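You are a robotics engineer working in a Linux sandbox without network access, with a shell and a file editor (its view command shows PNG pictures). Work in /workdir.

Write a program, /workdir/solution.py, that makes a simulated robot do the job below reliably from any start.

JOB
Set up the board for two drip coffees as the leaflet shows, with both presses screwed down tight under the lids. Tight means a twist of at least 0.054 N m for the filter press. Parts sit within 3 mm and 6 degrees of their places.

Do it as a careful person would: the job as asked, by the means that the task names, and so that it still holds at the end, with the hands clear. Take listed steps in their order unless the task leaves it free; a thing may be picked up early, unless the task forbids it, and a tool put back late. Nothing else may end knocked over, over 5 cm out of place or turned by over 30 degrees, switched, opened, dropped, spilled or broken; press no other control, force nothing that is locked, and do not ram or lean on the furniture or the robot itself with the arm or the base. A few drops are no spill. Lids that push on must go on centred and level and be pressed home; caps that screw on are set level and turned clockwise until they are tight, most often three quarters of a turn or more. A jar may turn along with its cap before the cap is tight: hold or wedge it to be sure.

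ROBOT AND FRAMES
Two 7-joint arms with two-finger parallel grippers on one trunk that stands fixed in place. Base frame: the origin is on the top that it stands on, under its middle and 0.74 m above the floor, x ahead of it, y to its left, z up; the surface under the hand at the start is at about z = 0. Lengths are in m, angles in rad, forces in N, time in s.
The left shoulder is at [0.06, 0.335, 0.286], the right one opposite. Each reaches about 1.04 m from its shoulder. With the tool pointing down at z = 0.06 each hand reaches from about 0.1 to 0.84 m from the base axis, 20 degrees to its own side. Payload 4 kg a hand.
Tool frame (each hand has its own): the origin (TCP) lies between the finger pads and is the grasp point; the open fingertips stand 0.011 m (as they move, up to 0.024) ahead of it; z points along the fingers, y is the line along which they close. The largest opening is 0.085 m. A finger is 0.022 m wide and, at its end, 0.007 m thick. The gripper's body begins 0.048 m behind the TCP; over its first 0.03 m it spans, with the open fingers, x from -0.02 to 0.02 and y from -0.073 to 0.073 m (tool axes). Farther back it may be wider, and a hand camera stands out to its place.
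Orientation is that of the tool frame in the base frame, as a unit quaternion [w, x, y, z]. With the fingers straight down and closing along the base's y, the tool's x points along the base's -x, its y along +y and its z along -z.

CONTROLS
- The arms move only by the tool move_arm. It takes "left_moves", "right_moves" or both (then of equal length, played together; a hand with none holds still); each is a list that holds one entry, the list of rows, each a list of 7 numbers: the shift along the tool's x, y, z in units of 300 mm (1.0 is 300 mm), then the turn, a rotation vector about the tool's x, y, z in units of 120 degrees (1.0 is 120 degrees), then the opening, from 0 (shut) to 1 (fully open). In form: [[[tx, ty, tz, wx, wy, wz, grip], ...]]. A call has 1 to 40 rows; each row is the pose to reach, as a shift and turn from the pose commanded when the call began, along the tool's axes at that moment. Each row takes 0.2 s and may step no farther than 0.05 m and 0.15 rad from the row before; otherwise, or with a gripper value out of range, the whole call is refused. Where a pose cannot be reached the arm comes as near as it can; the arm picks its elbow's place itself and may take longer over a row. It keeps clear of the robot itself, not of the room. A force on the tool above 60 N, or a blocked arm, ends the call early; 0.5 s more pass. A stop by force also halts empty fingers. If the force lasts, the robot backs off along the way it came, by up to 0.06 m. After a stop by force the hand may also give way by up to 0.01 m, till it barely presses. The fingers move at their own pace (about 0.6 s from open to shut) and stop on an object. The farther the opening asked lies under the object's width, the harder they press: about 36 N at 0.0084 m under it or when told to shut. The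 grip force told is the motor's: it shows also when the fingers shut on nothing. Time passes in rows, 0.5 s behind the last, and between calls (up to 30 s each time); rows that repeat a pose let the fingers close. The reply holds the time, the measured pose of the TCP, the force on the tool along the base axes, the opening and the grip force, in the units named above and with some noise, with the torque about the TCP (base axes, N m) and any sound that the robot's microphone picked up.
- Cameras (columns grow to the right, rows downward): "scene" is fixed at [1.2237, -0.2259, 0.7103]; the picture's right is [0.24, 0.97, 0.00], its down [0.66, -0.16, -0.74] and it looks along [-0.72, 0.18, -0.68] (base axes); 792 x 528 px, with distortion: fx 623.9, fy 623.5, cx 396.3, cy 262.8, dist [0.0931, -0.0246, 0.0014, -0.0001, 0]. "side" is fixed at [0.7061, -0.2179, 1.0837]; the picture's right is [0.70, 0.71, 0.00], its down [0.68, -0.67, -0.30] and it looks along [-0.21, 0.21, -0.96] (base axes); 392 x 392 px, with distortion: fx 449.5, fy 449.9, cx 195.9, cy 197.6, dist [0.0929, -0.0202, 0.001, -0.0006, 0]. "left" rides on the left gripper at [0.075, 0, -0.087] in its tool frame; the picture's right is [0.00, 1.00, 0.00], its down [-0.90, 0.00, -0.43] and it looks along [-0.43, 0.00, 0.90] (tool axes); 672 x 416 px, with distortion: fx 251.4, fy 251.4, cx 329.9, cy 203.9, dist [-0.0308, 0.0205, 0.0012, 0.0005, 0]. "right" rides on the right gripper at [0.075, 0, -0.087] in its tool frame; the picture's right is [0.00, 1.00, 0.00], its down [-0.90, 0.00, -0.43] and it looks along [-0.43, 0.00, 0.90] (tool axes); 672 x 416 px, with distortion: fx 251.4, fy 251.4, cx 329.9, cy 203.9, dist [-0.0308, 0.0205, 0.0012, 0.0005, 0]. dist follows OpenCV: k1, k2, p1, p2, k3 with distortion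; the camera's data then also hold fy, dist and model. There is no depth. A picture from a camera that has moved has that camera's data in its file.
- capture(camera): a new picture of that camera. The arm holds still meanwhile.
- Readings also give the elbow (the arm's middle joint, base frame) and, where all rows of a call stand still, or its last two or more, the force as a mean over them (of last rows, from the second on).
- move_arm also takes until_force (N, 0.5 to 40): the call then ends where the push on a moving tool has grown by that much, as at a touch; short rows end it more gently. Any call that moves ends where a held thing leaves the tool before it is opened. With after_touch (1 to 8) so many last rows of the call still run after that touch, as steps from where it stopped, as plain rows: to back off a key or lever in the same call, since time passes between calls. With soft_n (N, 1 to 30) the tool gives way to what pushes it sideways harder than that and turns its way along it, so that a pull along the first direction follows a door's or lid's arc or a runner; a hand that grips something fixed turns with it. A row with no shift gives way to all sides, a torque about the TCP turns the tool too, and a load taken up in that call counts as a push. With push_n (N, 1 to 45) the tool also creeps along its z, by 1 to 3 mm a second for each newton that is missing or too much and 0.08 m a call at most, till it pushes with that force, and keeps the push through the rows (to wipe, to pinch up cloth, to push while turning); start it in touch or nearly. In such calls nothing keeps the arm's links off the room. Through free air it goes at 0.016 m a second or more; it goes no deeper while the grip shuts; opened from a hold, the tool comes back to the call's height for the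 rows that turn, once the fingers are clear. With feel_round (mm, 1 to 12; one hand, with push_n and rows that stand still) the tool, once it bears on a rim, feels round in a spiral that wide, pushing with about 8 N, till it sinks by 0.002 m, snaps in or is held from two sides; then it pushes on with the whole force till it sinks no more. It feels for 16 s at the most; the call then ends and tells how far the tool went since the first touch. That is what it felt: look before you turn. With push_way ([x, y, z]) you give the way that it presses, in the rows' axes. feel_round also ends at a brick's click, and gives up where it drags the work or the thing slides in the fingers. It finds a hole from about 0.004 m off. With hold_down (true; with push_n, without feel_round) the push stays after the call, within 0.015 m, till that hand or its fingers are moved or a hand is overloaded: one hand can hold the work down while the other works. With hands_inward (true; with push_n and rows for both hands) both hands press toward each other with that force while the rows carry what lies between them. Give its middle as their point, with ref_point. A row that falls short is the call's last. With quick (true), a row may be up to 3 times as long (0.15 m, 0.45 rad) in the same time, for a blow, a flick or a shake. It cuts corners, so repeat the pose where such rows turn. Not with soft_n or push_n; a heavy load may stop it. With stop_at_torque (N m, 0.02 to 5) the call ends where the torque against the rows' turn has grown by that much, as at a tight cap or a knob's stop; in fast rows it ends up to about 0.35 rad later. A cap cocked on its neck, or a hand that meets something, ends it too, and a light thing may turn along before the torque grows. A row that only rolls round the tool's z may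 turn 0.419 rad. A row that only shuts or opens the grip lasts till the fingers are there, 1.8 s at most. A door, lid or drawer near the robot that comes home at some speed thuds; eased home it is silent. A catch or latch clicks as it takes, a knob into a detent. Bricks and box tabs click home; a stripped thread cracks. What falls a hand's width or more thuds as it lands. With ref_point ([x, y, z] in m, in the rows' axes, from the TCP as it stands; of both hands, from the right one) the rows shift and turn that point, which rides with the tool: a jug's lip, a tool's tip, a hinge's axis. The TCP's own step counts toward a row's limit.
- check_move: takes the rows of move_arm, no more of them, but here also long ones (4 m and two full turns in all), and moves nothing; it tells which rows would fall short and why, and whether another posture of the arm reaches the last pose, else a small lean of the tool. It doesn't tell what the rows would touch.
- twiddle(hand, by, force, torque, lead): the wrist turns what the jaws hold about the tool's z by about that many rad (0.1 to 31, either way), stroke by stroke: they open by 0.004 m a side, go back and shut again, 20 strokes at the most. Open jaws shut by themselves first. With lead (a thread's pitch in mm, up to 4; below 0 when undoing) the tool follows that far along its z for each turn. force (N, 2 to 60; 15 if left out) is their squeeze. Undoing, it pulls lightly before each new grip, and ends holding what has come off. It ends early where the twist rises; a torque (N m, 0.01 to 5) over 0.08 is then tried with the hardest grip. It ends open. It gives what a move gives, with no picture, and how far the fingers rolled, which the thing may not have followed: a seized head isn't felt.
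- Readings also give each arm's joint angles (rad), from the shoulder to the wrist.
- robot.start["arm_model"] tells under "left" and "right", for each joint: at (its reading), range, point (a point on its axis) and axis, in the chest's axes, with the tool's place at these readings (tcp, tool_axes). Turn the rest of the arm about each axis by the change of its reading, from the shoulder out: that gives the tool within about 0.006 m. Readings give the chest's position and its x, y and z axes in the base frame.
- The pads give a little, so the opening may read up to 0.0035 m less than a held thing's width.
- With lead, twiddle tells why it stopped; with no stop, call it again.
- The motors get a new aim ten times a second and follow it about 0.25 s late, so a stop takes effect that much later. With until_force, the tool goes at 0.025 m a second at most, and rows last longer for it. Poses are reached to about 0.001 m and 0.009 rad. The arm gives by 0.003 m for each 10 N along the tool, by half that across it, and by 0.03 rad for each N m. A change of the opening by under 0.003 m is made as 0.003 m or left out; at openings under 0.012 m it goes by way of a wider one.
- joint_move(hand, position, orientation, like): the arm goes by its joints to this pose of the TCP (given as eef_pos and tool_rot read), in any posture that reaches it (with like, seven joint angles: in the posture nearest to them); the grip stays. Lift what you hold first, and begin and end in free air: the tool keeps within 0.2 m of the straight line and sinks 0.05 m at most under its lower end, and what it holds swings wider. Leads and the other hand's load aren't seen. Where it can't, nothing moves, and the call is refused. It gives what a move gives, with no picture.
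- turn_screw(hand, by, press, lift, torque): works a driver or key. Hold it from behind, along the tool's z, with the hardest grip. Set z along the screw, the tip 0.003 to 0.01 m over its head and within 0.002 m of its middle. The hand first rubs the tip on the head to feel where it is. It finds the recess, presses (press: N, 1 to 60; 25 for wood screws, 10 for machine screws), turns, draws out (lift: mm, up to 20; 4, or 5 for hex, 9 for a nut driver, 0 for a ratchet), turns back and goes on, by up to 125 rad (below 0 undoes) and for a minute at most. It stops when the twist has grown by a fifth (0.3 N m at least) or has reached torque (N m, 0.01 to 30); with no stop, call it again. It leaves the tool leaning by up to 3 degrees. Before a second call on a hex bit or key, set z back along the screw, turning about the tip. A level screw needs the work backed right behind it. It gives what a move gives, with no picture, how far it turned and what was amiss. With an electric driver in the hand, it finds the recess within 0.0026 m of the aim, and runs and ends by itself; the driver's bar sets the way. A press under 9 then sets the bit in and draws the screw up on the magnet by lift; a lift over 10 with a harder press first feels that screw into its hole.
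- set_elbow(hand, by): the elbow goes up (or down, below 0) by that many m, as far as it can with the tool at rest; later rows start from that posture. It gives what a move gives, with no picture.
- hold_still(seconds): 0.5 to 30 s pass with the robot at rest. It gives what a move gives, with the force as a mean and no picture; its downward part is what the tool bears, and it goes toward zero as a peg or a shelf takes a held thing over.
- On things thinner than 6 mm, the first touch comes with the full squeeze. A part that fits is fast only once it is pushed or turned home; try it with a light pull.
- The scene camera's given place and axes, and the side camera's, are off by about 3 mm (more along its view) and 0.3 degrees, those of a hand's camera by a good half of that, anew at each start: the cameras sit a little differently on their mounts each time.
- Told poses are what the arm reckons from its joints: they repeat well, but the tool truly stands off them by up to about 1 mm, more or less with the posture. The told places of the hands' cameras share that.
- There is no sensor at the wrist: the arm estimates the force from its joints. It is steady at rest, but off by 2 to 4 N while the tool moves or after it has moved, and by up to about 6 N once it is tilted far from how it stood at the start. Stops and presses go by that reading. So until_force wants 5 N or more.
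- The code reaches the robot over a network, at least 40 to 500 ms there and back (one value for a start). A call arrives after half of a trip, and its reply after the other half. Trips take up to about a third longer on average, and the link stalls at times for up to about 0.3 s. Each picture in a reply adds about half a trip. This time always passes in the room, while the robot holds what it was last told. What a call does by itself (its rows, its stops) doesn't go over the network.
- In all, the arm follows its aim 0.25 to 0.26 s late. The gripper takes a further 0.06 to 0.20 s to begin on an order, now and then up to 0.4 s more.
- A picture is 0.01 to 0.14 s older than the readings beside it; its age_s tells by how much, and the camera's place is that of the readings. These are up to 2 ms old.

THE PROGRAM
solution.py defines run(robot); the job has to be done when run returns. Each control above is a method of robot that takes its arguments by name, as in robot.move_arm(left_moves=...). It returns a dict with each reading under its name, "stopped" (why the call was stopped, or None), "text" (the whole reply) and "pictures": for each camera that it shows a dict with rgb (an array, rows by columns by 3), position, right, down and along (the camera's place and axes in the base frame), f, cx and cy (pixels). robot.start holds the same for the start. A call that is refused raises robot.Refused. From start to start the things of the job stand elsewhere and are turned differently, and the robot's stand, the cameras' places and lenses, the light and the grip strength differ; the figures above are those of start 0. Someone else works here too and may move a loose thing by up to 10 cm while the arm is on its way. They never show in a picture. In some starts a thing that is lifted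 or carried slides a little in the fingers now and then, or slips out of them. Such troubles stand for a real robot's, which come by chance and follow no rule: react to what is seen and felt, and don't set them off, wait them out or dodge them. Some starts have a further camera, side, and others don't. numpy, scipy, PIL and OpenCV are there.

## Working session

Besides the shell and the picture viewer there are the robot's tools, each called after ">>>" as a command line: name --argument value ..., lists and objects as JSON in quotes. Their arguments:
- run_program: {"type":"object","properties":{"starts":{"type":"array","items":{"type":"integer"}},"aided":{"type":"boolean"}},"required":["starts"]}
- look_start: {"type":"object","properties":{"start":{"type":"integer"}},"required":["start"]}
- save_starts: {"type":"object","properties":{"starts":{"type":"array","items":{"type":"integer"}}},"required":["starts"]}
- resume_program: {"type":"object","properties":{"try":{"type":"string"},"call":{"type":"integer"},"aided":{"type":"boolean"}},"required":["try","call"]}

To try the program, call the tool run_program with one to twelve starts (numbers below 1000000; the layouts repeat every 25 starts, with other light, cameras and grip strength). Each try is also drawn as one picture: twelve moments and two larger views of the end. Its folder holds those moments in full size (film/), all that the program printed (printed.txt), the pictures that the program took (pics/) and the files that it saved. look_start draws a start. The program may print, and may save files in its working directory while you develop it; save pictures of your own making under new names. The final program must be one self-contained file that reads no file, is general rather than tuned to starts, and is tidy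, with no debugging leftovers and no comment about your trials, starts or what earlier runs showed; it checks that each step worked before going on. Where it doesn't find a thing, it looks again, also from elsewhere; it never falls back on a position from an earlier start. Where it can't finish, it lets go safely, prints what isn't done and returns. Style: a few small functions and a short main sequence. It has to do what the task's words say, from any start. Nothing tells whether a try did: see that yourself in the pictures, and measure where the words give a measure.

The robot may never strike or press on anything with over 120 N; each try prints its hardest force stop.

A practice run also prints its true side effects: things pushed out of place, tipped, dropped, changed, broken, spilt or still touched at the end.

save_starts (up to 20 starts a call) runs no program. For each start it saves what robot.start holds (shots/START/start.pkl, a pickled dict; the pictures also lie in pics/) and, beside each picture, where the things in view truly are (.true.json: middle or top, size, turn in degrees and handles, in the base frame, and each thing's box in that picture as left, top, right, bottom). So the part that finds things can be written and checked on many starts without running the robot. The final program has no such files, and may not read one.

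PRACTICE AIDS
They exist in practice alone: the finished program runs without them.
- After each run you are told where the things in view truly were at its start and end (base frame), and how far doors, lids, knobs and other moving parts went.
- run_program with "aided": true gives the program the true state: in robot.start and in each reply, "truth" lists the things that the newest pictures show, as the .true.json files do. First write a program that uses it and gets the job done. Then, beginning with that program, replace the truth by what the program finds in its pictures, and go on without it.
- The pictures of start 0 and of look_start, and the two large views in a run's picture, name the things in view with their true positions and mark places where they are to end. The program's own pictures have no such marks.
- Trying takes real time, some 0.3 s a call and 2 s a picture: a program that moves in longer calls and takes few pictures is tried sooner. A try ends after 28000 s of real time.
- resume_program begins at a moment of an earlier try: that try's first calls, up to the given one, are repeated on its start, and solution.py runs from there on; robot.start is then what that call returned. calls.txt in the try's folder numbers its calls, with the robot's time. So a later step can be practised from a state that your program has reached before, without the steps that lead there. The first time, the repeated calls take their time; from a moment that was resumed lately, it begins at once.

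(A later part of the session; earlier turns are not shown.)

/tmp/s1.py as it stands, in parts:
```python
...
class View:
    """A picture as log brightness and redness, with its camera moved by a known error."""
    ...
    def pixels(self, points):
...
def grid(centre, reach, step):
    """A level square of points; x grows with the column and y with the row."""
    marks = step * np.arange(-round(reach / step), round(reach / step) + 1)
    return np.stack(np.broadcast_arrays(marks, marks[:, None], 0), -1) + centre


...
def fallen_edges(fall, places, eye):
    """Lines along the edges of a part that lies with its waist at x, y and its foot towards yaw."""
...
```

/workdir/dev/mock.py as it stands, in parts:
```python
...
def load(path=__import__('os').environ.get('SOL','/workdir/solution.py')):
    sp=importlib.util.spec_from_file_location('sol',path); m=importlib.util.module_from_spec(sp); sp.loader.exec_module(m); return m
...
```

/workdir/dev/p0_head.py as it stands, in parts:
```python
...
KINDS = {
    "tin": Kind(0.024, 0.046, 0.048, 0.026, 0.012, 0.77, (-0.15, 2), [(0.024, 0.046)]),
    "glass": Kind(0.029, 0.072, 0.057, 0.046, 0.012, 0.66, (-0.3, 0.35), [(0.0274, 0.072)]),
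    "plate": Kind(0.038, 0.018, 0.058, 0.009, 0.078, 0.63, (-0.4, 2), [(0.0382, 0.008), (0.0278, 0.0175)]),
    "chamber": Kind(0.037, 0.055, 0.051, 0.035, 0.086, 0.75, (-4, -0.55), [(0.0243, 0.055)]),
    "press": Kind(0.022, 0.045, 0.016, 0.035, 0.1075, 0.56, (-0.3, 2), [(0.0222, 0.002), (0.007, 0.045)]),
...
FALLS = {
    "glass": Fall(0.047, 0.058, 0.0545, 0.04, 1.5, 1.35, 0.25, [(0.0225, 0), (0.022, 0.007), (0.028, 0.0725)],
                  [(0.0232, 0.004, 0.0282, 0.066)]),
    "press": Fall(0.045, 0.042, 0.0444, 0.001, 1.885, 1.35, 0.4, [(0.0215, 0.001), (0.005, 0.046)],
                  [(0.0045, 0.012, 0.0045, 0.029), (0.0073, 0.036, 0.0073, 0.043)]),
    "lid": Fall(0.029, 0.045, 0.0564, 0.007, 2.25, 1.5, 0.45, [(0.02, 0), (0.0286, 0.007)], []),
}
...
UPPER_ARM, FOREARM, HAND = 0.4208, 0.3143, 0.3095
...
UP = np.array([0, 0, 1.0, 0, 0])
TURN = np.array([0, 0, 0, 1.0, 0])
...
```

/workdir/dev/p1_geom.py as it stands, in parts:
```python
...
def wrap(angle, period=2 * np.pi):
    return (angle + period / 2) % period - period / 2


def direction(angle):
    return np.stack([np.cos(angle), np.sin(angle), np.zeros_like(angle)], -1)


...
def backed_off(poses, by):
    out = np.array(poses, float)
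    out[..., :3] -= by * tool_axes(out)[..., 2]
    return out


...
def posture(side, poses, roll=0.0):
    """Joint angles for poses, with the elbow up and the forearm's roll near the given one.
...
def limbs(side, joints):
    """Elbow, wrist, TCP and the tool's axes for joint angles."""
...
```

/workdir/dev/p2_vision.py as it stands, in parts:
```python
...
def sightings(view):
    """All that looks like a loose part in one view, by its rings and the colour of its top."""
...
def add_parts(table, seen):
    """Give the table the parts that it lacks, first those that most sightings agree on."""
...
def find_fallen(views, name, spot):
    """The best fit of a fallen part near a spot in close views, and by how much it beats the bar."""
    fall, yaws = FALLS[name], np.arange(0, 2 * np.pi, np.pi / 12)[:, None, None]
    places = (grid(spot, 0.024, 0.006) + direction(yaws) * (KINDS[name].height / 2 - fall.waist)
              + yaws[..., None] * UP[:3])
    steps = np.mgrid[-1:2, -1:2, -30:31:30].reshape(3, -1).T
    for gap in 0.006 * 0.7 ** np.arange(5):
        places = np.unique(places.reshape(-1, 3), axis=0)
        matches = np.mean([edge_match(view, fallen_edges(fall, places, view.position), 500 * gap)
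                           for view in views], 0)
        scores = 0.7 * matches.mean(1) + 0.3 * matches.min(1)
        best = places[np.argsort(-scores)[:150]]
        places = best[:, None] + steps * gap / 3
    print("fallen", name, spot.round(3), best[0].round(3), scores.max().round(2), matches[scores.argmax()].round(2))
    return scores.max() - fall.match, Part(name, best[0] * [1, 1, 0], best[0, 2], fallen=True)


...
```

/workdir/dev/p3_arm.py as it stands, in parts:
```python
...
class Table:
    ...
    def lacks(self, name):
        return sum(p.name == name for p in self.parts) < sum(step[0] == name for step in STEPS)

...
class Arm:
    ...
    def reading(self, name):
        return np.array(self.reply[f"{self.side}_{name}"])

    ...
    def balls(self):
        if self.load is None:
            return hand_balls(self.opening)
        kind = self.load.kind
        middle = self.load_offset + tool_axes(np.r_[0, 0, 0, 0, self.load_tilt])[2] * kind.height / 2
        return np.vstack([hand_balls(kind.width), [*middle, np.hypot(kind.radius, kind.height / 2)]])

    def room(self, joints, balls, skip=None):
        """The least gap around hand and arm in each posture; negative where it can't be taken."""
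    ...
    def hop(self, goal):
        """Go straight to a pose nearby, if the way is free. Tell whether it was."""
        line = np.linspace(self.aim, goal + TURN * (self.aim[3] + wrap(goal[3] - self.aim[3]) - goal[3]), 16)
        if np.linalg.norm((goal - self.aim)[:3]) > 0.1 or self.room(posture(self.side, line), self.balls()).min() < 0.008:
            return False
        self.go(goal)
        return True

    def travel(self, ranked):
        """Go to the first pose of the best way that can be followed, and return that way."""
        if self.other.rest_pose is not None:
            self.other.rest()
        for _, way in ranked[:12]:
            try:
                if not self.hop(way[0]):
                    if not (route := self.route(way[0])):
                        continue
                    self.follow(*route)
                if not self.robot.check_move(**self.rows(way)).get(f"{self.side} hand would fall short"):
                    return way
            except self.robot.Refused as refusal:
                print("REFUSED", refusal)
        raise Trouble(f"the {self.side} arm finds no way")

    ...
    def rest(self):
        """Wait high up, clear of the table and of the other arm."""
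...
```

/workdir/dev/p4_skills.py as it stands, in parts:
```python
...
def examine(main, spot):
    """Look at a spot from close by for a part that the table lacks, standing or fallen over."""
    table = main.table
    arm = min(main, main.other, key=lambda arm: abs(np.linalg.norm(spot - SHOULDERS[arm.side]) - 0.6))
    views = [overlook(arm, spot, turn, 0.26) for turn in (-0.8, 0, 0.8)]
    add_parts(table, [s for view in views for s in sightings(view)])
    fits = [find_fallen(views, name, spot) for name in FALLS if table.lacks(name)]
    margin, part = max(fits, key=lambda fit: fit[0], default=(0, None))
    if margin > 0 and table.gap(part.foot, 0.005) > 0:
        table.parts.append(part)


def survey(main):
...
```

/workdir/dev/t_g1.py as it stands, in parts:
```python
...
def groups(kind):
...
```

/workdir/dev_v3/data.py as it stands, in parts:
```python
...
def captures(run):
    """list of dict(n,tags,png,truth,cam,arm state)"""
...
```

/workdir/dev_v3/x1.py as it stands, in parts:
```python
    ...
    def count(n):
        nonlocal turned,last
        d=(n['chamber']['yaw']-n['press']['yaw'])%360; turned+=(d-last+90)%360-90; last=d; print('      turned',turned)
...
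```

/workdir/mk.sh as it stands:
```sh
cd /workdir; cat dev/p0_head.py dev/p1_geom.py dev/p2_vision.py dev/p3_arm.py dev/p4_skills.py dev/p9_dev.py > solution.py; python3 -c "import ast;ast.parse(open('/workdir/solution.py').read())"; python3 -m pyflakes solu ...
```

View /workdir/v/m.png

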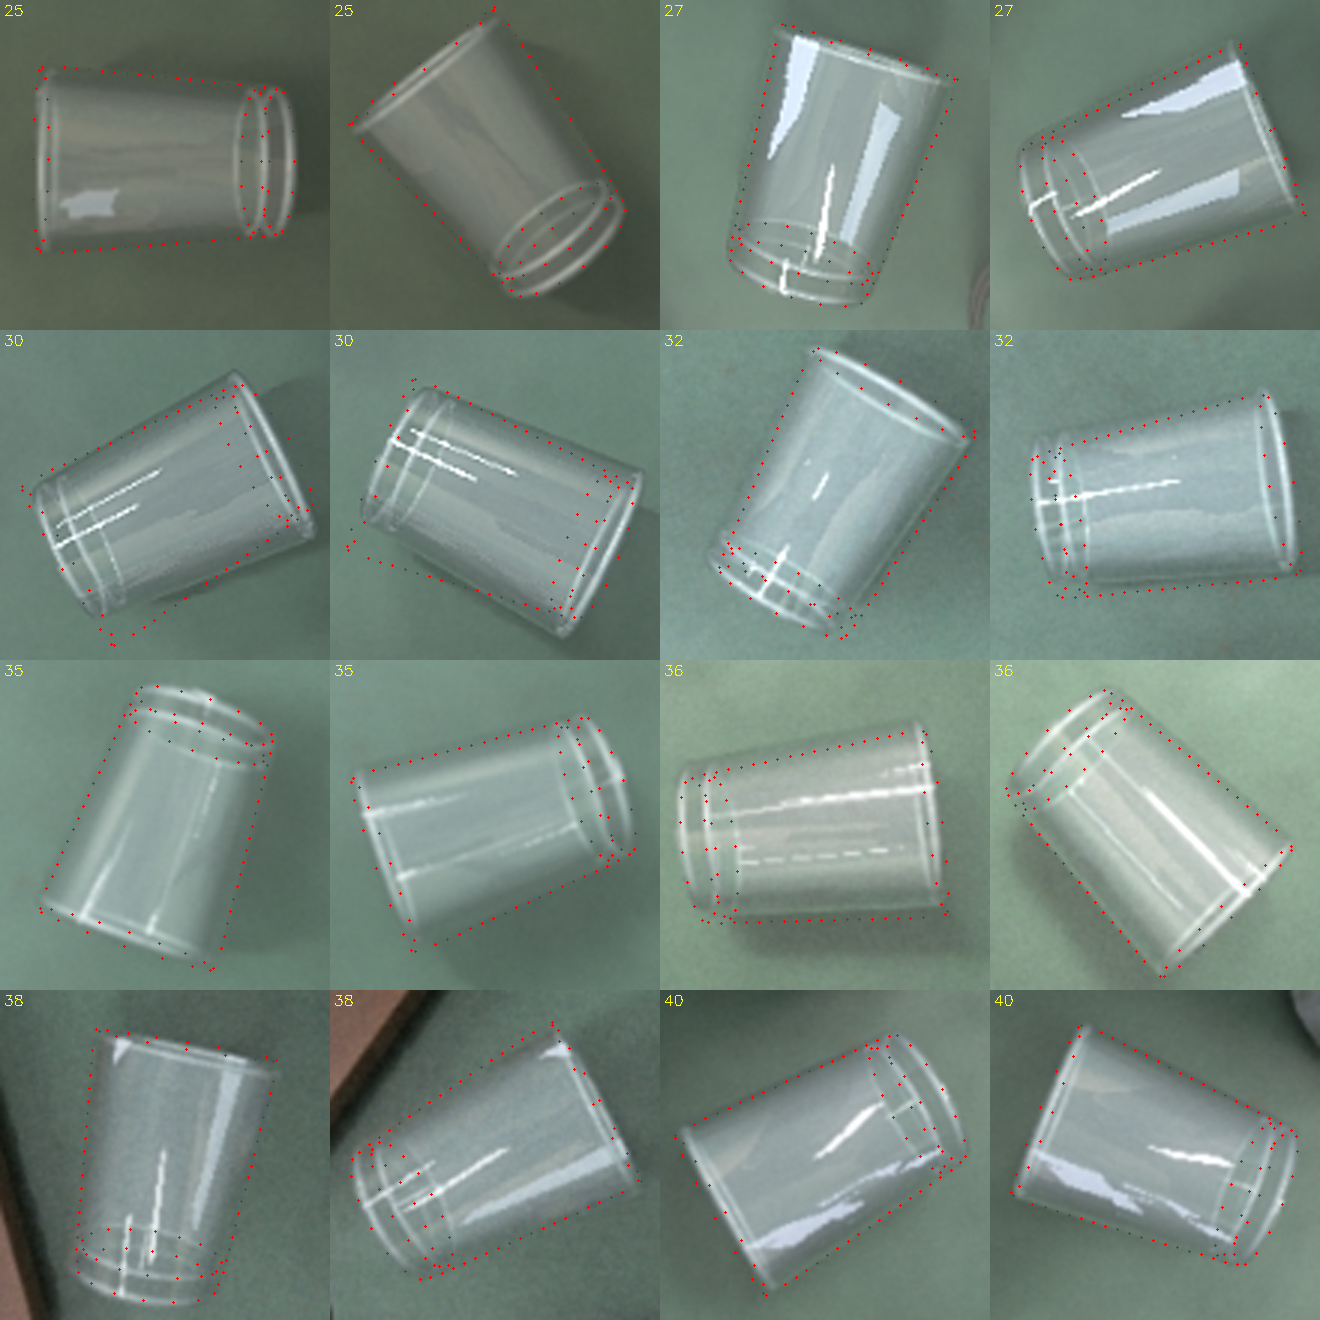

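```bash
cd /workdir/dev; cat > t_g3.py <<'E'
from t_g1 import *
import itertools
from functools import lru_cache
CASES=[(s,[S.View(p) for c,p,t in g],np.array(g[0][2]['centre'])*[1,1,0]) for s,g in groups('glass')]
YAW={25:2.46,27:2.37,30:0.0,32:3.09+3.14,35:3.97,36:0.445,38:2.63,40:2.9,43:2.53}
YAW[32]=3.09
def field(v,floor,chroma,cache={}):
    k=(id(v),floor,chroma)
    if k not in cache:
        image=cv2.GaussianBlur(v.image*np.float32([1,chroma]),(0,0),0.6)
        d,r=np.gradient(image,axis=(0,1)); e=((r+1j*d)**2).sum(-1)/((r**2+d**2).sum(-1)+floor**2)
        cache[k]=np.float32(np.dstack([e.real,e.imag]))
    return cache[k]
def match(v,lines,blur,floor,chroma):
    edges=cv2.GaussianBlur(field(v,floor,chroma),(0,0),blur); px=np.float32(v.pixels(lines))
    pieces=np.diff(px,axis=2)@[1,1j]+1e-6; mid=(px[:,:,1:]+px[:,:,:-1]).reshape(len(lines),-1,2)/2
    seen=(cv2.remap(edges,mid,None,cv2.INTER_LINEAR)@[1,1j]).reshape(pieces.shape)
    return -(seen*pieces.conj()**2/abs(pieces)).real.sum(-1)/abs(pieces).sum(-1)
def fit(views,fall,spot,yaw,floor=0.03,chroma=2,wmin=0.3,w=None,n=5):
    yaws=(yaw+np.array([-.13,0,.13]))[:,None,None]
    places=(S.grid(spot,0.008,0.004)+S.direction(yaws)*(0.036-fall.waist)+yaws[...,None]*S.UP[:3])
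    steps=np.mgrid[-1:2,-1:2,-30:31:30].reshape(3,-1).T
    for gap in 0.006*0.7**np.arange(1,n):
        places=np.unique(places.reshape(-1,3),axis=0)
        m=np.mean([match(v,S.fallen_edges(fall,places,v.position),500*gap,floor,chroma) for v in views],0)
        sc=(1-wmin)*np.average(m,1,w)+wmin*m.min(1); best=places[np.argsort(-sc)[:20]]; places=best[:,None]+steps*gap/3
    return sc.max(),m[sc.argmax()]
def test(label,fall,**kw):
    a=np.array([[fit(v,fall,spot,YAW[s]+f,**kw)[0] for f in (0,np.pi)] for s,v,spot in CASES])
    print(label,kw,'true',a[:,0].round(2),'ratio',(a[:,0]/a[:,1]).round(2),'min %.2f mean %.2f'%((a[:,0]/a[:,1]).min(),(a[:,0]/a[:,1]).mean()),flush=True)
if __name__=='__main__':
    F=S.FALLS['glass']
    test('base',F); test('base',F,wmin=0); test('base',F,floor=0.015); test('base',F,floor=0.06);  test('base',F,chroma=4); test('base',F,n=6); test('base',F,n=4)
    for r in (0.026,0.027,0.029): test(f'rim r{r}',F._replace(rings=[(0.0225,0),(0.022,0.007),(r,0.0725)]))
    for h in (0.070,0.071): test(f'rim h{h}',F._replace(rings=[(0.0225,0),(0.022,0.007),(0.028,h)]))
    for h in (0.006,0.008,0.009): test(f'in h{h}',F._replace(rings=[(0.0225,0),(0.022,h),(0.028,0.0725)]))
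    for d in (-0.002,-0.001,0.001): test(f'side {d}',F._replace(sides=[(0.0232+d,0.004,0.0282+d,0.066)]))
    test('nosides',F._replace(sides=[]))
E
python3 t_g3.py
```

```text
base {} true [0.38 0.34 0.32 0.36 0.36 0.3  0.26 0.38 0.47] ratio [1.57 1.33 1.01 1.19 1.49 1.25 1.18 1.32 1.56] min 1.01 mean 1.32
base {'wmin': 0} true [0.45 0.4  0.4  0.4  0.39 0.34 0.31 0.43 0.53] ratio [1.47 1.26 1.09 1.15 1.41 1.34 1.08 1.35 1.62] min 1.08 mean 1.31
base {'floor': 0.015} true [0.51 0.44 0.38 0.43 0.48 0.37 0.3  0.5  0.53] ratio [1.58 1.39 1.05 1.18 1.41 1.26 1.12 1.38 1.55] min 1.05 mean 1.32
base {'floor': 0.06} true [0.25 0.22 0.23 0.24 0.2  0.2  0.19 0.24 0.37] ratio [1.65 1.21 1.04 1.21 1.51 1.22 1.11 1.3  1.62] min 1.04 mean 1.32
base {'chroma': 4} true [0.41 0.38 0.35 0.36 0.4  0.34 0.27 0.4  0.46] ratio [1.52 1.35 1.06 1.15 1.45 1.31 1.15 1.34 1.52] min 1.06 mean 1.32
base {'n': 6} true [0.4  0.37 0.34 0.39 0.38 0.31 0.28 0.4  0.5 ] ratio [1.57 1.37 1.05 1.23 1.52 1.25 1.2  1.36 1.59] min 1.05 mean 1.35
base {'n': 4} true [0.36 0.31 0.3  0.32 0.34 0.29 0.24 0.36 0.45] ratio [1.54 1.26 0.98 1.14 1.46 1.24 1.13 1.32 1.52] min 0.98 mean 1.29
rim r0.026 {} true [0.39 0.35 0.33 0.36 0.37 0.3  0.26 0.39 0.48] ratio [1.58 1.33 1.03 1.2  1.52 1.23 1.19 1.34 1.57] min 1.03 mean 1.33
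rim r0.027 {} true [0.39 0.34 0.33 0.36 0.36 0.3  0.26 0.39 0.48] ratio [1.59 1.33 1.02 1.19 1.51 1.23 1.18 1.33 1.56] min 1.02 mean 1.33
rim r0.029 {} true [0.38 0.34 0.32 0.35 0.36 0.3  0.26 0.38 0.47] ratio [1.56 1.33 1.01 1.18 1.47 1.24 1.2  1.32 1.55] min 1.01 mean 1.32
rim h0.07 {} true [0.37 0.33 0.36 0.35 0.34 0.29 0.22 0.36 0.46] ratio [1.55 1.42 1.26 1.3  1.56 1.34 1.   1.38 1.69] min 1.00 mean 1.39
rim h0.071 {} true [0.39 0.35 0.35 0.36 0.35 0.29 0.24 0.38 0.47] ratio [1.6  1.44 1.16 1.28 1.52 1.32 1.15 1.31 1.8 ] min 1.15 mean 1.40
in h0.006 {} true [0.36 0.3  0.3  0.33 0.35 0.31 0.26 0.37 0.44] ratio [1.46 1.1  0.93 1.14 1.46 1.27 1.08 1.31 1.31] min 0.93 mean 1.23
in h0.008 {} true [0.39 0.35 0.33 0.36 0.36 0.3  0.25 0.38 0.49] ratio [1.66 1.52 1.11 1.25 1.53 1.3  1.27 1.36 1.82] min 1.11 mean 1.42
in h0.009 {} true [0.39 0.34 0.34 0.35 0.36 0.3  0.23 0.37 0.48] ratio [1.68 1.58 1.2  1.23 1.6  1.35 1.29 1.43 1.98] min 1.20 mean 1.48
side -0.002 {} true [0.41 0.38 0.35 0.39 0.39 0.31 0.3  0.46 0.47] ratio [1.45 1.37 1.1  1.22 1.35 1.18 1.19 1.38 1.47] min 1.10 mean 1.30
side -0.001 {} true [0.41 0.36 0.33 0.36 0.38 0.31 0.29 0.41 0.47] ratio [1.49 1.33 1.05 1.17 1.41 1.21 1.18 1.32 1.51] min 1.05 mean 1.30
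side 0.001 {} true [0.35 0.32 0.31 0.33 0.32 0.3  0.25 0.35 0.47] ratio [1.39 1.36 1.02 1.19 1.5  1.32 1.17 1.33 1.62] min 1.02 mean 1.32
nosides {} true [0.56 0.37 0.29 0.42 0.41 0.28 0.27 0.45 0.47] ratio [1.74 1.55 1.04 1.18 1.39 1.25 1.11 1.38 1.6 ] min 1.04 mean 1.36
```

```bash
cd /workdir/dev; cat > t_g4.py <<'E'
from t_g3 import *
F=S.FALLS['glass']
for rim,inn,d,r0 in ((0.071,0.0085,-0.001,0.0225),(0.071,0.009,-0.001,0.0225),(0.0712,0.0085,-0.0005,0.0225),(0.071,0.0085,-0.001,0.0215)):
  for kw in (dict(n=6),dict(n=6,floor=0.02),dict(n=6,wmin=0.15,chroma=3)):
    test(f'{rim} {inn} {d} {r0}',F._replace(rings=[(r0,0),(r0-0.0005,inn),(0.027,rim)],sides=[(0.0232+d,0.004,0.0282+d,0.066)]),**kw)
E
python3 t_g4.py; python3 t_g2.py press
```

```text
0.071 0.0085 -0.001 0.0225 {'n': 6} true [0.42 0.37 0.4  0.38 0.37 0.32 0.28 0.41 0.48] ratio [1.57 1.68 1.39 1.3  1.56 1.32 1.22 1.48 1.68] min 1.22 mean 1.47
0.071 0.0085 -0.001 0.0225 {'n': 6, 'floor': 0.02} true [0.5  0.44 0.45 0.43 0.44 0.37 0.31 0.48 0.52] ratio [1.57 1.72 1.43 1.25 1.52 1.33 1.27 1.51 1.67] min 1.25 mean 1.47
0.071 0.0085 -0.001 0.0225 {'n': 6, 'wmin': 0.15, 'chroma': 3} true [0.46 0.43 0.47 0.41 0.41 0.37 0.32 0.45 0.49] ratio [1.58 1.52 1.47 1.3  1.55 1.4  1.22 1.49 1.64] min 1.22 mean 1.46
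0.071 0.009 -0.001 0.0225 {'n': 6} true [0.41 0.37 0.4  0.37 0.36 0.31 0.27 0.4  0.47] ratio [1.59 1.69 1.4  1.29 1.6  1.33 1.25 1.49 1.69] min 1.25 mean 1.48
0.071 0.009 -0.001 0.0225 {'n': 6, 'floor': 0.02} true [0.49 0.43 0.45 0.42 0.43 0.36 0.31 0.46 0.51] ratio [1.61 1.68 1.44 1.23 1.51 1.34 1.31 1.53 1.69] min 1.23 mean 1.48
0.071 0.009 -0.001 0.0225 {'n': 6, 'wmin': 0.15, 'chroma': 3} true [0.46 0.43 0.47 0.4  0.41 0.36 0.31 0.44 0.48] ratio [1.62 1.52 1.51 1.34 1.56 1.41 1.22 1.44 1.65] min 1.22 mean 1.48
0.0712 0.0085 -0.0005 0.0225 {'n': 6} true [0.41 0.37 0.39 0.38 0.38 0.32 0.26 0.42 0.48] ratio [1.63 1.65 1.38 1.28 1.62 1.32 1.2  1.5  1.7 ] min 1.20 mean 1.48
0.0712 0.0085 -0.0005 0.0225 {'n': 6, 'floor': 0.02} true [0.49 0.43 0.44 0.43 0.45 0.37 0.29 0.48 0.52] ratio [1.64 1.72 1.4  1.25 1.55 1.33 1.24 1.55 1.68] min 1.24 mean 1.49
0.0712 0.0085 -0.0005 0.0225 {'n': 6, 'wmin': 0.15, 'chroma': 3} true [0.46 0.43 0.46 0.4  0.42 0.36 0.3  0.45 0.5 ] ratio [1.62 1.57 1.42 1.28 1.62 1.4  1.12 1.54 1.69] min 1.12 mean 1.47
0.071 0.0085 -0.001 0.0215 {'n': 6} true [0.42 0.38 0.42 0.41 0.38 0.32 0.27 0.42 0.48] ratio [1.56 1.67 1.45 1.38 1.58 1.36 1.2  1.48 1.69] min 1.20 mean 1.48
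0.071 0.0085 -0.001 0.0215 {'n': 6, 'floor': 0.02} true [0.5  0.43 0.46 0.46 0.45 0.38 0.31 0.49 0.52] ratio [1.57 1.68 1.46 1.32 1.56 1.37 1.25 1.53 1.7 ] min 1.25 mean 1.49
0.071 0.0085 -0.001 0.0215 {'n': 6, 'wmin': 0.15, 'chroma': 3} true [0.46 0.44 0.48 0.43 0.42 0.37 0.32 0.46 0.49] ratio [1.58 1.47 1.46 1.36 1.56 1.44 1.23 1.49 1.66] min 1.23 mean 1.47
25 [ 0.301 -0.012  4.842] 0.45 [0.48 0.17 0.65 0.83 0.47 0.79] flip 0.3 [0.08 0.49 0.67 0.61 0.08 0.44]
27 [0.116 0.061 3.844] 0.53 [0.57 0.19 0.92 0.88 0.83 0.65] flip 0.26 [ 0.01 -0.    0.34  0.63  0.79  0.47]
30 [0.592 0.141 0.137] 0.44 [0.33 0.33 0.62 0.53 0.59 0.49] flip 0.32 [0.11 0.14 0.37 0.55 0.65 0.67]
32 [ 0.617 -0.046  4.688] 0.43 [ 0.39 -0.    0.93  0.9   0.76  0.71] flip 0.36 [0.08 0.59 0.36 0.52 0.76 0.59]
34 [0.488 0.165 2.292] 0.53 [0.36 0.36 0.85 0.82 0.71 0.54] flip 0.33 [0.08 0.4  0.3  0.53 0.52 0.77]
35 [ 0.948  0.193 -0.024] 0.5 [0.45 0.24 0.88 0.68 0.8  0.61] flip 0.26 [0.02 0.15 0.36 0.63 0.61 0.45]
36 [0.641 0.105 5.818] 0.48 [0.36 0.26 0.84 0.84 0.6  0.51] flip 0.33 [0.05 0.16 0.33 0.66 0.7  0.77]
38 [ 0.84  -0.081  0.241] 0.46 [0.3  0.15 0.9  0.85 0.54 0.77] flip 0.33 [0.1  0.22 0.48 0.6  0.32 0.84]
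40 [0.554 0.122 0.148] 0.43 [0.39 0.16 0.61 0.84 0.7  0.55] flip 0.26 [0.09 0.13 0.35 0.39 0.14 0.87]
43 [ 0.343 -0.188  3.883] 0.46 [0.46 0.27 0.89 0.83 0.28 0.52] flip 0.32 [0.11 0.22 0.63 0.22 0.53 0.76]
```

View /workdir/v/m.png

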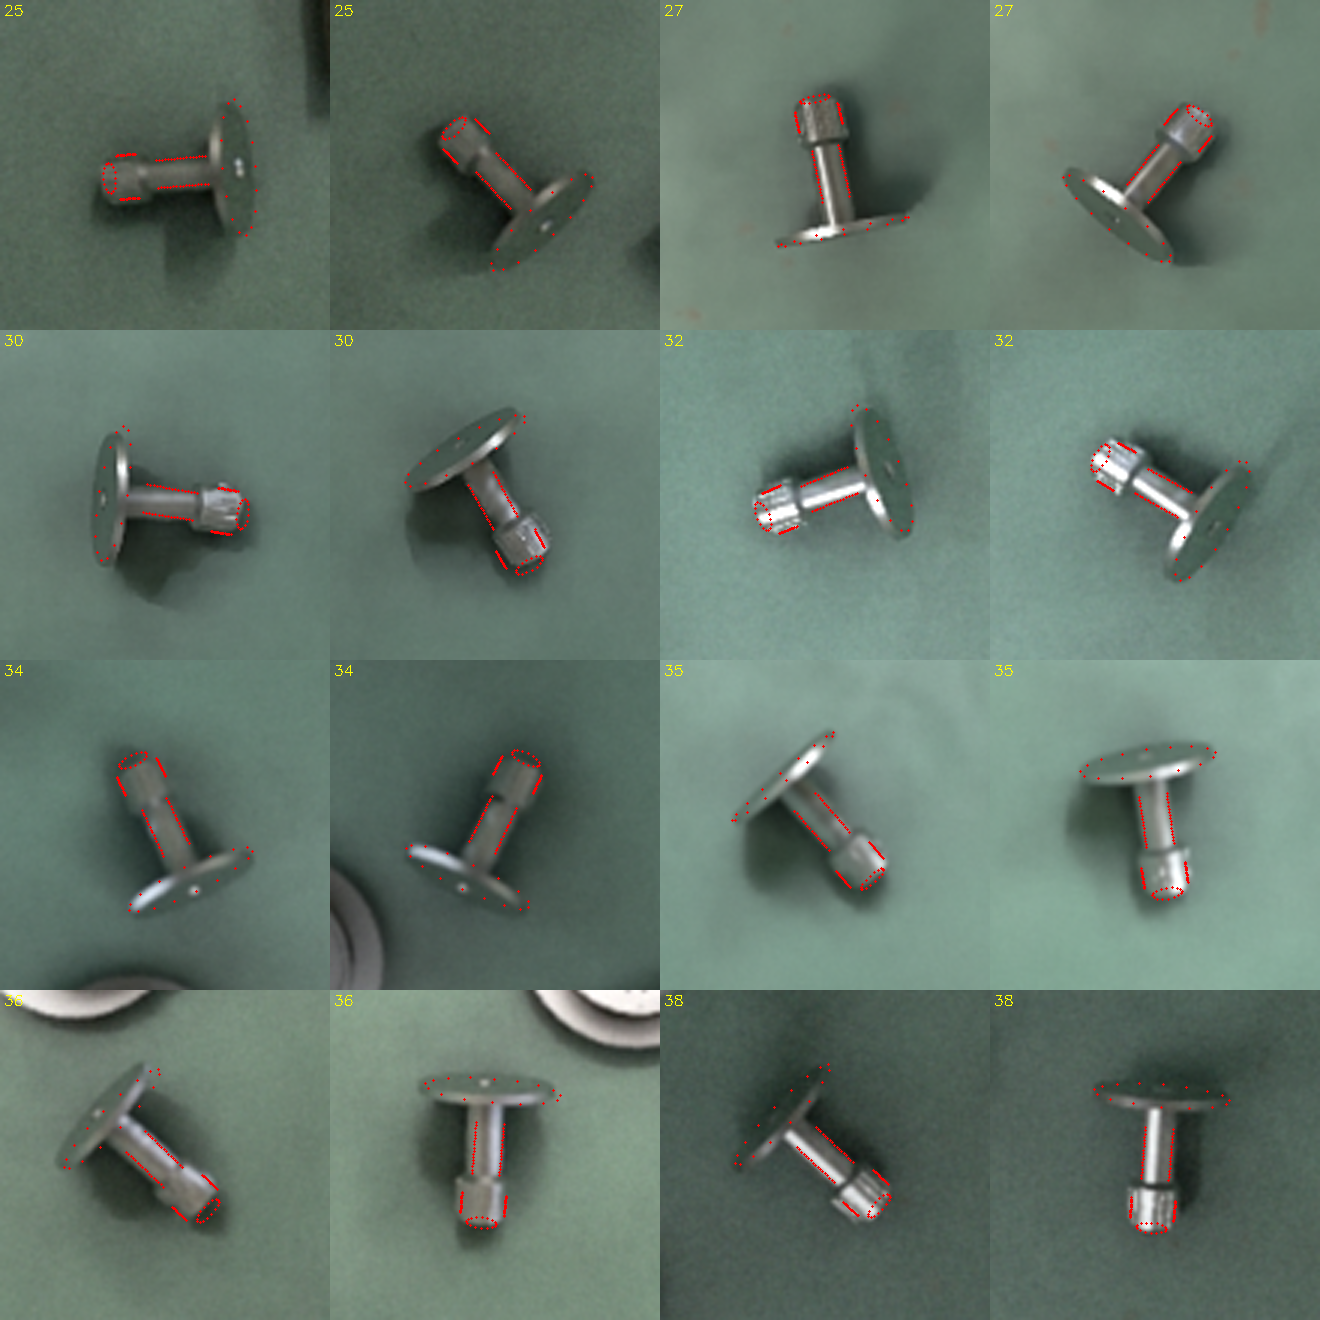

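```bash
cd /workdir/dev; cat > t_g5.py <<'E'
from t_g1 import *
import t_g3
def triples():
    for s in (25,27,30,32,34,35,36,38,40,43):
        C=[c for c in captures(f'028_start{s}') if 'examine' in c['tags']]; G=[]
        for c in C:
            v=S.View(load(c['png'])); spot=v.position-v.axes[:,2]*v.position[2]/v.axes[2,2]
            if G and np.linalg.norm(G[-1][1]-spot)<0.012 and len(G[-1][0])<3: G[-1][0].append(v)
            else: G.append([[v],spot,c['truth']])
        for views,spot,truth in G:
            near=[t for t in truth if np.hypot(*(np.array(t['centre'][:2])-spot[:2]))<0.045 and 'board' not in t['name']]
            lab=' '.join(t['name'].split()[-1]+('*' if 30<t['tilt']<170 else '') for t in near)
            if len(views)>1: yield s,views,spot,lab
def fit(views,name,fall,spot,n=6,floor=0.03):
    yaws=np.arange(0,2*np.pi,np.pi/12)[:,None,None]
    places=(S.grid(spot,0.024,0.006)+S.direction(yaws)*(S.KINDS[name].height/2-fall.waist)+yaws[...,None]*S.UP[:3])
    steps=np.mgrid[-1:2,-1:2,-30:31:30].reshape(3,-1).T
    for gap in 0.006*0.7**np.arange(n):
        places=np.unique(places.reshape(-1,3),axis=0)
        m=np.mean([t_g3.match(v,S.fallen_edges(fall,places,v.position),500*gap,floor,2) for v in views],0)
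        sc=0.7*m.mean(1)+0.3*m.min(1); best=places[np.argsort(-sc)[:150]]; places=best[:,None]+steps*gap/3
    return sc.max()
F=S.FALLS
V={'glass':[F['glass']._replace(rings=[(0.0217,0),(0.0212,0.0087),(0.027,0.071)],sides=[(0.0222,0.004,0.0272,0.066)])],
 'press':[F['press'],F['press']._replace(rings=[(0.0215,0.001)]),F['press']._replace(rings=[(0.0215,0.002)],sides=[(0.0045,0.012,0.0045,0.029),(0.0073,0.036,0.0073,0.043),(0.002,0.046,0.005,0.0455)])],
 'lid':[F['lid']]}
R={}
T=list(triples())
for name,vs in V.items():
    for i,f in enumerate(vs):
        r=[(round(float(fit(views,name,f,spot)),2),lab) for s,views,spot,lab in T]
        print(name,i,'true',sorted(a for a,l in r if name+'*' in l),'\n   false',sorted(((a,l) for a,l in r if name+'*' not in l),reverse=True)[:8],flush=True)
E
time python3 t_g5.py
```

```text
glass 0 true [0.19, 0.27, 0.32, 0.38, 0.38, 0.39, 0.4, 0.41, 0.41, 0.41, 0.43, 0.47, 0.48] 
   false [(0.21, 'lid*'), (0.2, 'press*'), (0.2, ''), (0.19, 'press*'), (0.19, 'press*'), (0.19, 'press*'), (0.18, 'press*'), (0.18, 'press*')]
press 0 true [0.44, 0.45, 0.45, 0.47, 0.47, 0.47, 0.47, 0.5, 0.51, 0.55, 0.55] 
   false [(0.36, 'glass*'), (0.35, 'lid*'), (0.33, 'lid*'), (0.33, 'lid*'), (0.33, 'lid*'), (0.33, ''), (0.32, 'lid*'), (0.32, 'glass*')]
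press 1 true [0.57, 0.6, 0.62, 0.62, 0.66, 0.66, 0.68, 0.71, 0.71, 0.74, 0.77] 
   false [(0.47, 'glass*'), (0.46, 'lid*'), (0.46, 'glass*'), (0.46, 'glass*'), (0.46, 'glass*'), (0.46, 'glass*'), (0.46, 'glass*'), (0.46, '')]
press 2 true [0.41, 0.46, 0.48, 0.49, 0.52, 0.53, 0.55, 0.56, 0.57, 0.63, 0.64] 
   false [(0.36, 'lid*'), (0.34, 'lid*'), (0.34, 'lid*'), (0.34, 'glass*'), (0.33, 'lid*'), (0.33, 'glass*'), (0.32, 'glass*'), (0.31, 'lid*')]
lid 0 true [0.56, 0.62, 0.63, 0.66, 0.66, 0.68, 0.69, 0.7, 0.72] 
   false [(0.43, 'press*'), (0.39, 'glass'), (0.38, 'press*'), (0.38, ''), (0.35, 'press*'), (0.35, 'press*'), (0.35, 'glass*'), (0.34, 'glass*')]
real	2m36.984s
user	2m14.516s
sys	0m23.333s
```

```bash
cd /workdir; cp -r dev dev_v4; python3 - <<'E'
import re
def sub(f,a,b):
    s=open(f).read(); assert s.count(a)==1,(f,a,s.count(a)); open(f,'w').write(s.replace(a,b))
sub('dev/p0_head.py','''[(0.0225, 0), (0.022, 0.007), (0.028, 0.0725)],
                  [(0.0232, 0.004, 0.0282, 0.066)]),''','''[(0.0217, 0), (0.0212, 0.0087), (0.027, 0.071)],
                  [(0.0222, 0.004, 0.0272, 0.066)]),''')
sub('dev/p0_head.py','1.35, 0.4, [(0.0215, 0.001), (0.005, 0.046)],','1.35, 0.52, [(0.0215, 0.001)],')
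sub('dev/p0_head.py','1.5, 0.45, [','1.5, 0.49, [')
sub('dev/p2_vision.py','for gap in 0.006 * 0.7 ** np.arange(5):','for gap in 0.006 * 0.7 ** np.arange(6):')
sub('dev/p3_arm.py','''        line = np.linspace(self.aim, goal + TURN * (self.aim[3] + wrap(goal[3] - self.aim[3]) - goal[3]), 16)
        if np.linalg.norm((goal - self.aim)[:3]) > 0.1 or self.room(posture(self.side, line), self.balls()).min() < 0.008:
            return False
''','''        line = np.linspace(self.aim, goal + TURN * (self.aim[3] + wrap(goal[3] - self.aim[3]) - goal[3]), 16)
        length = max(np.linalg.norm((ends[-1] - ends[0])[:3]) for ends in (line, backed_off(line, HAND)))
        if length > 0.1 or self.room(posture(self.side, line), self.balls()).min() < 0.008:
            return False
''')
sub('dev/p3_arm.py','''    def travel(self, ranked):
        """Go to the first pose of the best way that can be followed, and return that way."""
        if self.other.rest_pose is not None:
            self.other.rest()
''','''    def raise_elbow(self):
        """Rows let the elbow drift sideways, where its room has not been checked."""
        (elbow,), *_ = limbs(self.side, posture(self.side, self.aim[None]))
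        if np.linalg.norm(self.reading("elbow") - elbow) > 0.06:
            self.reply = self.robot.set_elbow(hand=self.side, by=0.2)

    def travel(self, ranked):
        """Go to the first pose of the best way that can be followed, and return that way."""
        if self.other.rest_pose is not None:
            self.other.rest()
        self.raise_elbow()
''')
f='dev/p4_skills.py'
sub(f,'''    add_parts(table, [s for view in views for s in sightings(view)])
    fits = [find_fallen(views, name, spot) for name in FALLS if table.lacks(name)]
    margin, part = max(fits, key=lambda fit: fit[0], default=(0, None))
    if margin > 0 and table.gap(part.foot, 0.005) > 0:
        table.parts.append(part)
''','''    fits = [find_fallen(views, name, spot) for name in FALLS if table.lacks(name)]
    margin, part = max(fits, key=lambda fit: fit[0], default=(0, None))
    if margin > 0 and table.gap(part.foot, 0.005) > 0:
        table.parts.append(part)
    add_parts(table, [s for view in views for s in sightings(view)])
''')
E
cat dev/mock.py
```

```text
import sys,pickle,numpy as np,importlib.util,time
sys.path.insert(0,'/workdir')
from lay import truth
from scipy.spatial.transform import Rotation as Rot
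def load(path=__import__('os').environ.get('SOL','/workdir/solution.py')):
    sp=importlib.util.spec_from_file_location('sol',path); m=importlib.util.module_from_spec(sp); sp.loader.exec_module(m); return m
class Mock:
    class Refused(Exception): pass
    def __init__(s,i,S,slip=0,seed=0):
        s.S=S; s.st=pickle.load(open(f'/workdir/shots/{i}/start.pkl','rb')); T=truth(i); s.rng=np.random.default_rng(seed); s.slip=slip
        s.fix={t['name'].split()[-1]:np.array([*t['centre'][:2],np.radians(t['yaw'])]) for t in T if t['name'].split()[-1] in('board','leaflet')}
        s.T=[dict(name=t['name'].split()[-1],foot=np.array([*t['centre'][:2],0.]),yaw=np.radians(t['yaw']),turn=0) for t in T if t['name'].split()[-1] in S.KINDS]
        s.p={h:np.array(s.st[h+'_eef_pos']) for h in('left','right')}
        s.R={h:Rot.from_quat(np.roll(s.st[h+'_tool_rot'],-1)) for h in s.p}; s.w={h:0.085 for h in s.p}; s.held={h:None for h in s.p}; s.t=0; s.F={h:0 for h in s.p}; s.depth={h:0 for h in s.p}; s.calls=0
        s.start={**s.st,**s.reply()}; s.start['pictures']=s.st['pictures']
        class View:
            def __init__(v,p,m=None): v.picture=p
        S.View=View; S.find_leaflet=lambda v:s.fix['leaflet'].copy(); S.find_board=lambda v:s.fix['board'].copy(); S.fit_mount=lambda p,b:(np.zeros(6),s.fix['board'].copy())
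        S.sightings=lambda v:[S.Sighting(t['name'],t['foot'].copy(),1,t['foot']+[0,0,1]) for t in s.T if t['foot'][2]<0.005 and not t.get('fallen')]
        def locate(v,rings,guess,reach):
            S.LAST.append(1)
            if rings is S.RECESS: c=list(S.on_table(s.fix['board'],[(k*0.085,0,0.02) for k in(-1,0,1)]))
            else: c=[t['foot'] for t in s.T if S.KINDS[t['name']].rings is rings]
            f=min(c,key=lambda f:np.linalg.norm(f-guess))
            return np.r_[f[:2],guess[2]] if np.linalg.norm((f-guess)[:2])<reach else None
        S.locate=locate
        S.handle_yaw=lambda v,foot:min((t for t in s.T if t['name']=='chamber'),key=lambda t:np.linalg.norm(t['foot']-foot))['yaw']%np.pi
    def reply(s,stopped=None,text=''):
        s.calls+=1
        r={'stopped':stopped,'text':text,'time_s':round(s.t,1),'pictures':{k:{} for k in('left','right','scene','side')}}
        for h in s.p: r.update({h+'_eef_pos':(s.p[h]+[0,0,s.depth[h]]).tolist(),h+'_tool_rot':np.roll(s.R[h].as_quat(),1).tolist(),h+'_gripper_width':s.w[h],h+'_gripper_force':36,h+'_force':[0,0,s.depth[h]*2000]})
        for h in s.p:
            a=s.R[h].as_matrix(); hd=np.arctan2(a[0,1],-a[1,1]); pose=np.r_[s.p[h],hd,np.arctan2(a[:,2]@s.S.direction(hd),-a[2,2])]
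            r[h+'_joint angles']=np.insert(s.S.posture(h,pose[None])[0]*s.S.JOINT_SENSES[h],2,0).tolist()
        return r
    def topple(s,names):
        S=s.S
        for n in names:
            t=[u for u in s.T if u['name']==n][s.rng.integers(2)]
            tb=S.Table(s.fix['leaflet'],s.fix['board'],[],[S.Part(u['name'],u['foot'],fallen=u.get('fallen',False)) for u in s.T if u is not t])
            c=t['foot']+np.c_[s.rng.normal(size=(300,2))*np.linspace(0.05,0.15,300)[:,None],np.zeros(300)]
            rel=(c-s.fix['leaflet']*[1,1,0])@S.direction(s.fix['leaflet'][2]+np.pi/2)
            t['foot']=c[np.argmax((tb.gap(c,S.FALLS[n].radius)>0.0)&(rel<-0.1)&(rel>-0.56))]; t['fallen']=True; t['yaw']=s.rng.uniform(-np.pi,np.pi)
        S.odd_spots=lambda v,tb:[u['foot'].copy() for u in s.T if u.get('fallen')]
        def ff(v,name,spot):
            u=min(s.T,key=lambda u:np.linalg.norm(u['foot']-spot)); return (1 if u['name']==name else -1),S.Part(name,u['foot']*[1,1,0],u['yaw'],fallen=True)
        S.find_fallen=ff
    def capture(s,camera): return s.reply()
    def check_move(s,**kw):
        assert len(list(kw.values())[0][0])<=40; s.calls+=1
        return {'text':''}
    def carry(s,h,p,R):
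        p0,R0=s.p[h],s.R[h]; t=s.held[h]; M=R*R0.inv(); dy=M.as_rotvec()[2]; s.p[h],s.R[h]=p,R
        pr=[u for u in s.T if u['name']=='press' and u.get('in') and np.hypot(*(u['foot']-p)[:2])<0.012]
        top=0.173 if s.w[h]==0 and not t else s.S.RIM_GRIP-0.0005
        s.depth[h]=max(0,top-p[2]) if pr and (t is pr[0] or s.w[h]==0) else 0
        if pr and (t is pr[0] or s.depth[h]>0.005):
            u=pr[0]; free=min(-dy*0.99,8*np.pi-u['turn']) if s.depth[h]>0.001 else 0
            u['turn']+=free; u['in']['yaw']+=(dy+free)*(1 if t else 0.25)
        elif t:
            hd=lambda R:np.arctan2(R.as_matrix()[0,1],-R.as_matrix()[1,1])
            t['foot']=p+M.apply(t['foot']-p0); t['yaw']+=hd(R)-hd(R0) if t.get('fallen') else dy
            if t.get('fallen'): t['axis']=M.apply(t['axis'])
            if t['foot'][2]>0.05 and not t.get('fallen') and s.rng.random()<s.slip:
                tb=s.S.Table(s.fix['leaflet'],s.fix['board'],[],[s.S.Part(u['name'],u['foot']) for u in s.T if u is not t])
                c=p*[1,1,0]+np.c_[s.rng.normal(size=(300,2))*np.linspace(0,0.15,300)[:,None],np.zeros(300)]
                t['foot']=c[np.argmax(tb.gap(c,s.S.KINDS[t['name']].radius)>0.01)]; s.held[h]=None; s.w[h]=0; print('SLIP',t['name'],t['foot'].round(2)); return True
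    def joint_move(s,hand,position,orientation,like):
        s.t+=2
        if s.carry(hand,np.array(position),Rot.from_quat(np.roll(orientation,-1))): return s.reply('left','commanded pose is now the measured one')
        return s.reply()
    def move_arm(s,until_force=None,**kw):
        (k,(rows,)),=kw.items(); h=k[:-6]; rows=np.array(rows,float); assert len(rows)<=40
        z=np.vstack([np.zeros(7),rows]); d=np.diff(z,axis=0)
        assert np.linalg.norm(d[:,:3],axis=1).max()*0.3<=0.0501,('step',np.linalg.norm(d[:,:3],axis=1).max()*0.3)
        RR=Rot.from_rotvec(z[:,3:6]*np.radians(120)); assert (RR[:-1].inv()*RR[1:]).magnitude().max()<=0.15
        assert 0<=rows[:,6].min() and rows[:,6].max()<=1
        s.t+=0.2*len(rows)+0.7
        p0,R0=s.p[h],s.R[h]; p=p0+R0.apply(rows[-1,:3]*0.3); R=R0*RR[-1]; stopped=None; t=s.held[h]
        if t and until_force: p=p+[0,0,0.012]; stopped='force'
        if s.carry(h,p,R): return s.reply('left','commanded pose is now the measured one')
        g=rows[-1,6]*0.085
        if g<0.001 and not t and s.w[h]>0:
            c=[u for u in s.T if np.hypot(*(u['foot']-p)[:2])<0.03 and p[2]<u['foot'][2]+s.S.KINDS[u['name']].height+0.018+0.01*u.get('fallen',0) and not (u.get('in') and p[2]>0.1705)]
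            u=max(c,key=lambda u:u['foot'][2]+s.S.KINDS[u['name']].height+u.get('fallen',0)) if c else None
            s.held[h]=u; s.w[h]=s.S.KINDS[u['name']].width if u else 0
            if u and u.get('fallen'):
                f=s.S.FALLS[u['name']]; s.w[h]=f.width; u['foot']=u['foot']*[1,1,0]+[0,0,f.width/2*np.sin(f.lean)]; u['axis']=np.cos(f.lean)*np.r_[0,0,1]-np.sin(f.lean)*s.S.direction(u['yaw'])
        elif g>0.001:
            if t and t['name']=='press' and t['foot'][2]>0.09: t['in']=min((u for u in s.T if u['name']=='chamber'),key=lambda u:np.linalg.norm(u['foot']-t['foot']))
            if t and t.get('fallen'):
                lean=np.degrees(np.arccos(t['axis'][2])); print('RELEASE',t['name'],round(lean),t['foot'].round(3)); t['fallen']=lean>50; t['foot']=t['foot']*[1,1,0]
            s.held[h]=None; s.w[h]=g; s.depth[h]=0
        return s.reply(stopped)
if __name__=='__main__':
    import io,contextlib,os
    os.chdir('/workdir'); slip=float(os.environ.get('SLIP',0))
    for i in map(int,sys.argv[1:]):
        S=load(); m=Mock(i,S,slip,int(os.environ.get('SEED',0))+i); ev=[]
        if os.environ.get('FALL'): m.topple(os.environ['FALL'].split())
        op=S.pick
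        def pk(arm,part,tilts=(0.0,)):
            f=part.foot.copy()
            try: op(arm,part,tilts)
            finally:
                q=arm.pose()
                if len(tilts)>1: ev.append(f'{part.name[:2]}:{arm.side[0]}{np.degrees(q[4]):.0f}')
        S.pick=pk
        orr=S.roll_range; seen=set()
        def rr(a,p): r=orr(a,p); seen.add(f'{a.side[0]}roll{r[1]:.1f}'); return r
        S.roll_range=rr
        buf=io.StringIO(); t=time.time()
        try:
            with contextlib.redirect_stdout(buf): S.run(m)
        except Exception as e:
            import traceback; traceback.print_exc()
        out=buf.getvalue()+open('full.txt').read()*(len(sys.argv)==2)
        print(i,'sim',round(m.t),'calls',m.calls,f'{time.time()-t:.0f}s',' '.join(ev),seen,'slips',out.count('SLIP'),'done',sum(u['foot'][2]>0.005 for u in m.T),[round(np.degrees(u['turn'])) for u in m.T if u['name']=='press'],flush=True)
        for l in out.split('\n'):
            if ('Trouble' in l and not (slip and ('stopped on its way' in l or 'did not go' in l))) or 'Stopped' in l or 'RELEASE' in l or len(sys.argv)==2 or ('survey' in l and not slip): print('    ',l[:150])
```

```bash
cd /workdir; sh mk.sh; cd dev; cat > t_g6.py <<'E'
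# fallen fits on standing parts / standing sightings on lying parts, in close views
from t_g1 import *
import builtins
src=open('t_g5.py').read().split('def fit')[0]; exec(src)
S.print=lambda *a:None
res={k:[] for k in S.FALLS}; ghosts=[]; found=[]
for s in (25,27,30,32,34,35,36,38,40,43):
    C=[c for c in captures(f'028_start{s}') if 'examine' in c['tags']]; G=[]
    for c in C:
        v=S.View(load(c['png'])); spot=v.position-v.axes[:,2]*v.position[2]/v.axes[2,2]
        if G and np.linalg.norm(G[-1][1]-spot)<0.012 and len(G[-1][0])<3: G[-1][0].append(v)
        else: G.append([[v],spot,c['truth']])
    for views,spot,truth in G[:5]:
        if len(views)<3: continue
        seen=[x for v in views for x in S.sightings(v)]
        for x in seen:
            if not any(x.name in t['name'] and t['tilt']<30 and np.hypot(*(np.array(t['centre'][:2])-x.foot[:2]))<0.01 for t in truth):
                near=[t['name'].split()[-1]+('*' if t['tilt']>30 else '') for t in truth if np.hypot(*(np.array(t['centre'][:2])-x.foot[:2]))<0.05]
                ghosts.append((s,x.name,round(float(x.weight),2),near))
        for t in truth:
            n=t['name'].split()[-1]; d=np.hypot(*(np.array(t['centre'][:2])-spot[:2]))
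            if t['tilt']<30 and n in S.KINDS and d<0.14:
                found.append((n,round(d,2),round(float(sum(x.weight for x in seen if x.name==n and np.hypot(*(np.array(t['centre'][:2])-x.foot[:2]))<0.01)),2)))
                if n in S.FALLS: res[n].append((round(float(S.find_fallen(views,n,np.array(t['centre'])*[1,1,0])[0]),2),round(float(d),2)))
for k,v in res.items(): print(k,sorted(v,reverse=True))
print(sorted(found,key=lambda f:f[2])[:12],len(found))
print(sorted(ghosts,key=lambda g:-g[2])[:30],len(ghosts))
E
time python3 t_g6.py
```

```text
glass [(0.02, 0.12), (0.01, 0.13), (-0.05, 0.12)]
press [(-0.31, 0.09)]
lid [(0.05, 0.1), (-0.0, 0.12)]
[('glass', np.float64(0.13), 0.0), ('plate', np.float64(0.13), 0.16), ('plate', np.float64(0.13), 0.17), ('glass', np.float64(0.12), 0.22), ('tin', np.float64(0.11), 0.23), ('plate', np.float64(0.13), 0.31), ('plate', np.float64(0.11), 0.35), ('plate', np.float64(0.11), 0.37), ('tin', np.float64(0.14), 0.39), ('lid', np.float64(0.1), 0.39), ('chamber', np.float64(0.12), 0.42), ('press', np.float64(0.09), 0.44)] 26
[(30, 'tin', 0.18, ['glass*']), (32, 'tin', 0.18, ['lid']), (27, 'lid', 0.17, ['chamber']), (30, 'tin', 0.17, ['glass*']), (25, 'lid', 0.16, ['chamber']), (25, 'lid', 0.16, ['chamber']), (30, 'tin', 0.16, ['glass*']), (27, 'lid', 0.15, ['chamber']), (30, 'lid', 0.15, ['chamber']), (38, 'tin', 0.15, ['lid']), (27, 'lid', 0.14, ['chamber']), (30, 'lid', 0.14, ['chamber']), (25, 'lid', 0.13, ['chamber']), (30, 'lid', 0.13, ['chamber']), (30, 'tin', 0.13, ['lid']), (30, 'glass', 0.13, []), (36, 'lid', 0.13, ['chamber']), (38, 'plate', 0.13, []), (38, 'plate', 0.13, []), (40, 'lid', 0.13, ['chamber']), (30, 'glass', 0.12, []), (30, 'glass', 0.12, []), (38, 'plate', 0.12, []), (43, 'lid', 0.12, ['chamber']), (30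, 'lid', 0.11, ['chamber']), (30, 'lid', 0.11, ['chamber']), (36, 'lid', 0.11, ['chamber']), (36, 'plate', 0.11, []), (38, 'plate', 0.11, ['glass']), (38, 'plate', 0.11, ['glass'])] 36
real	0m53.595s
user	0m48.586s
sys	0m5.998s
```

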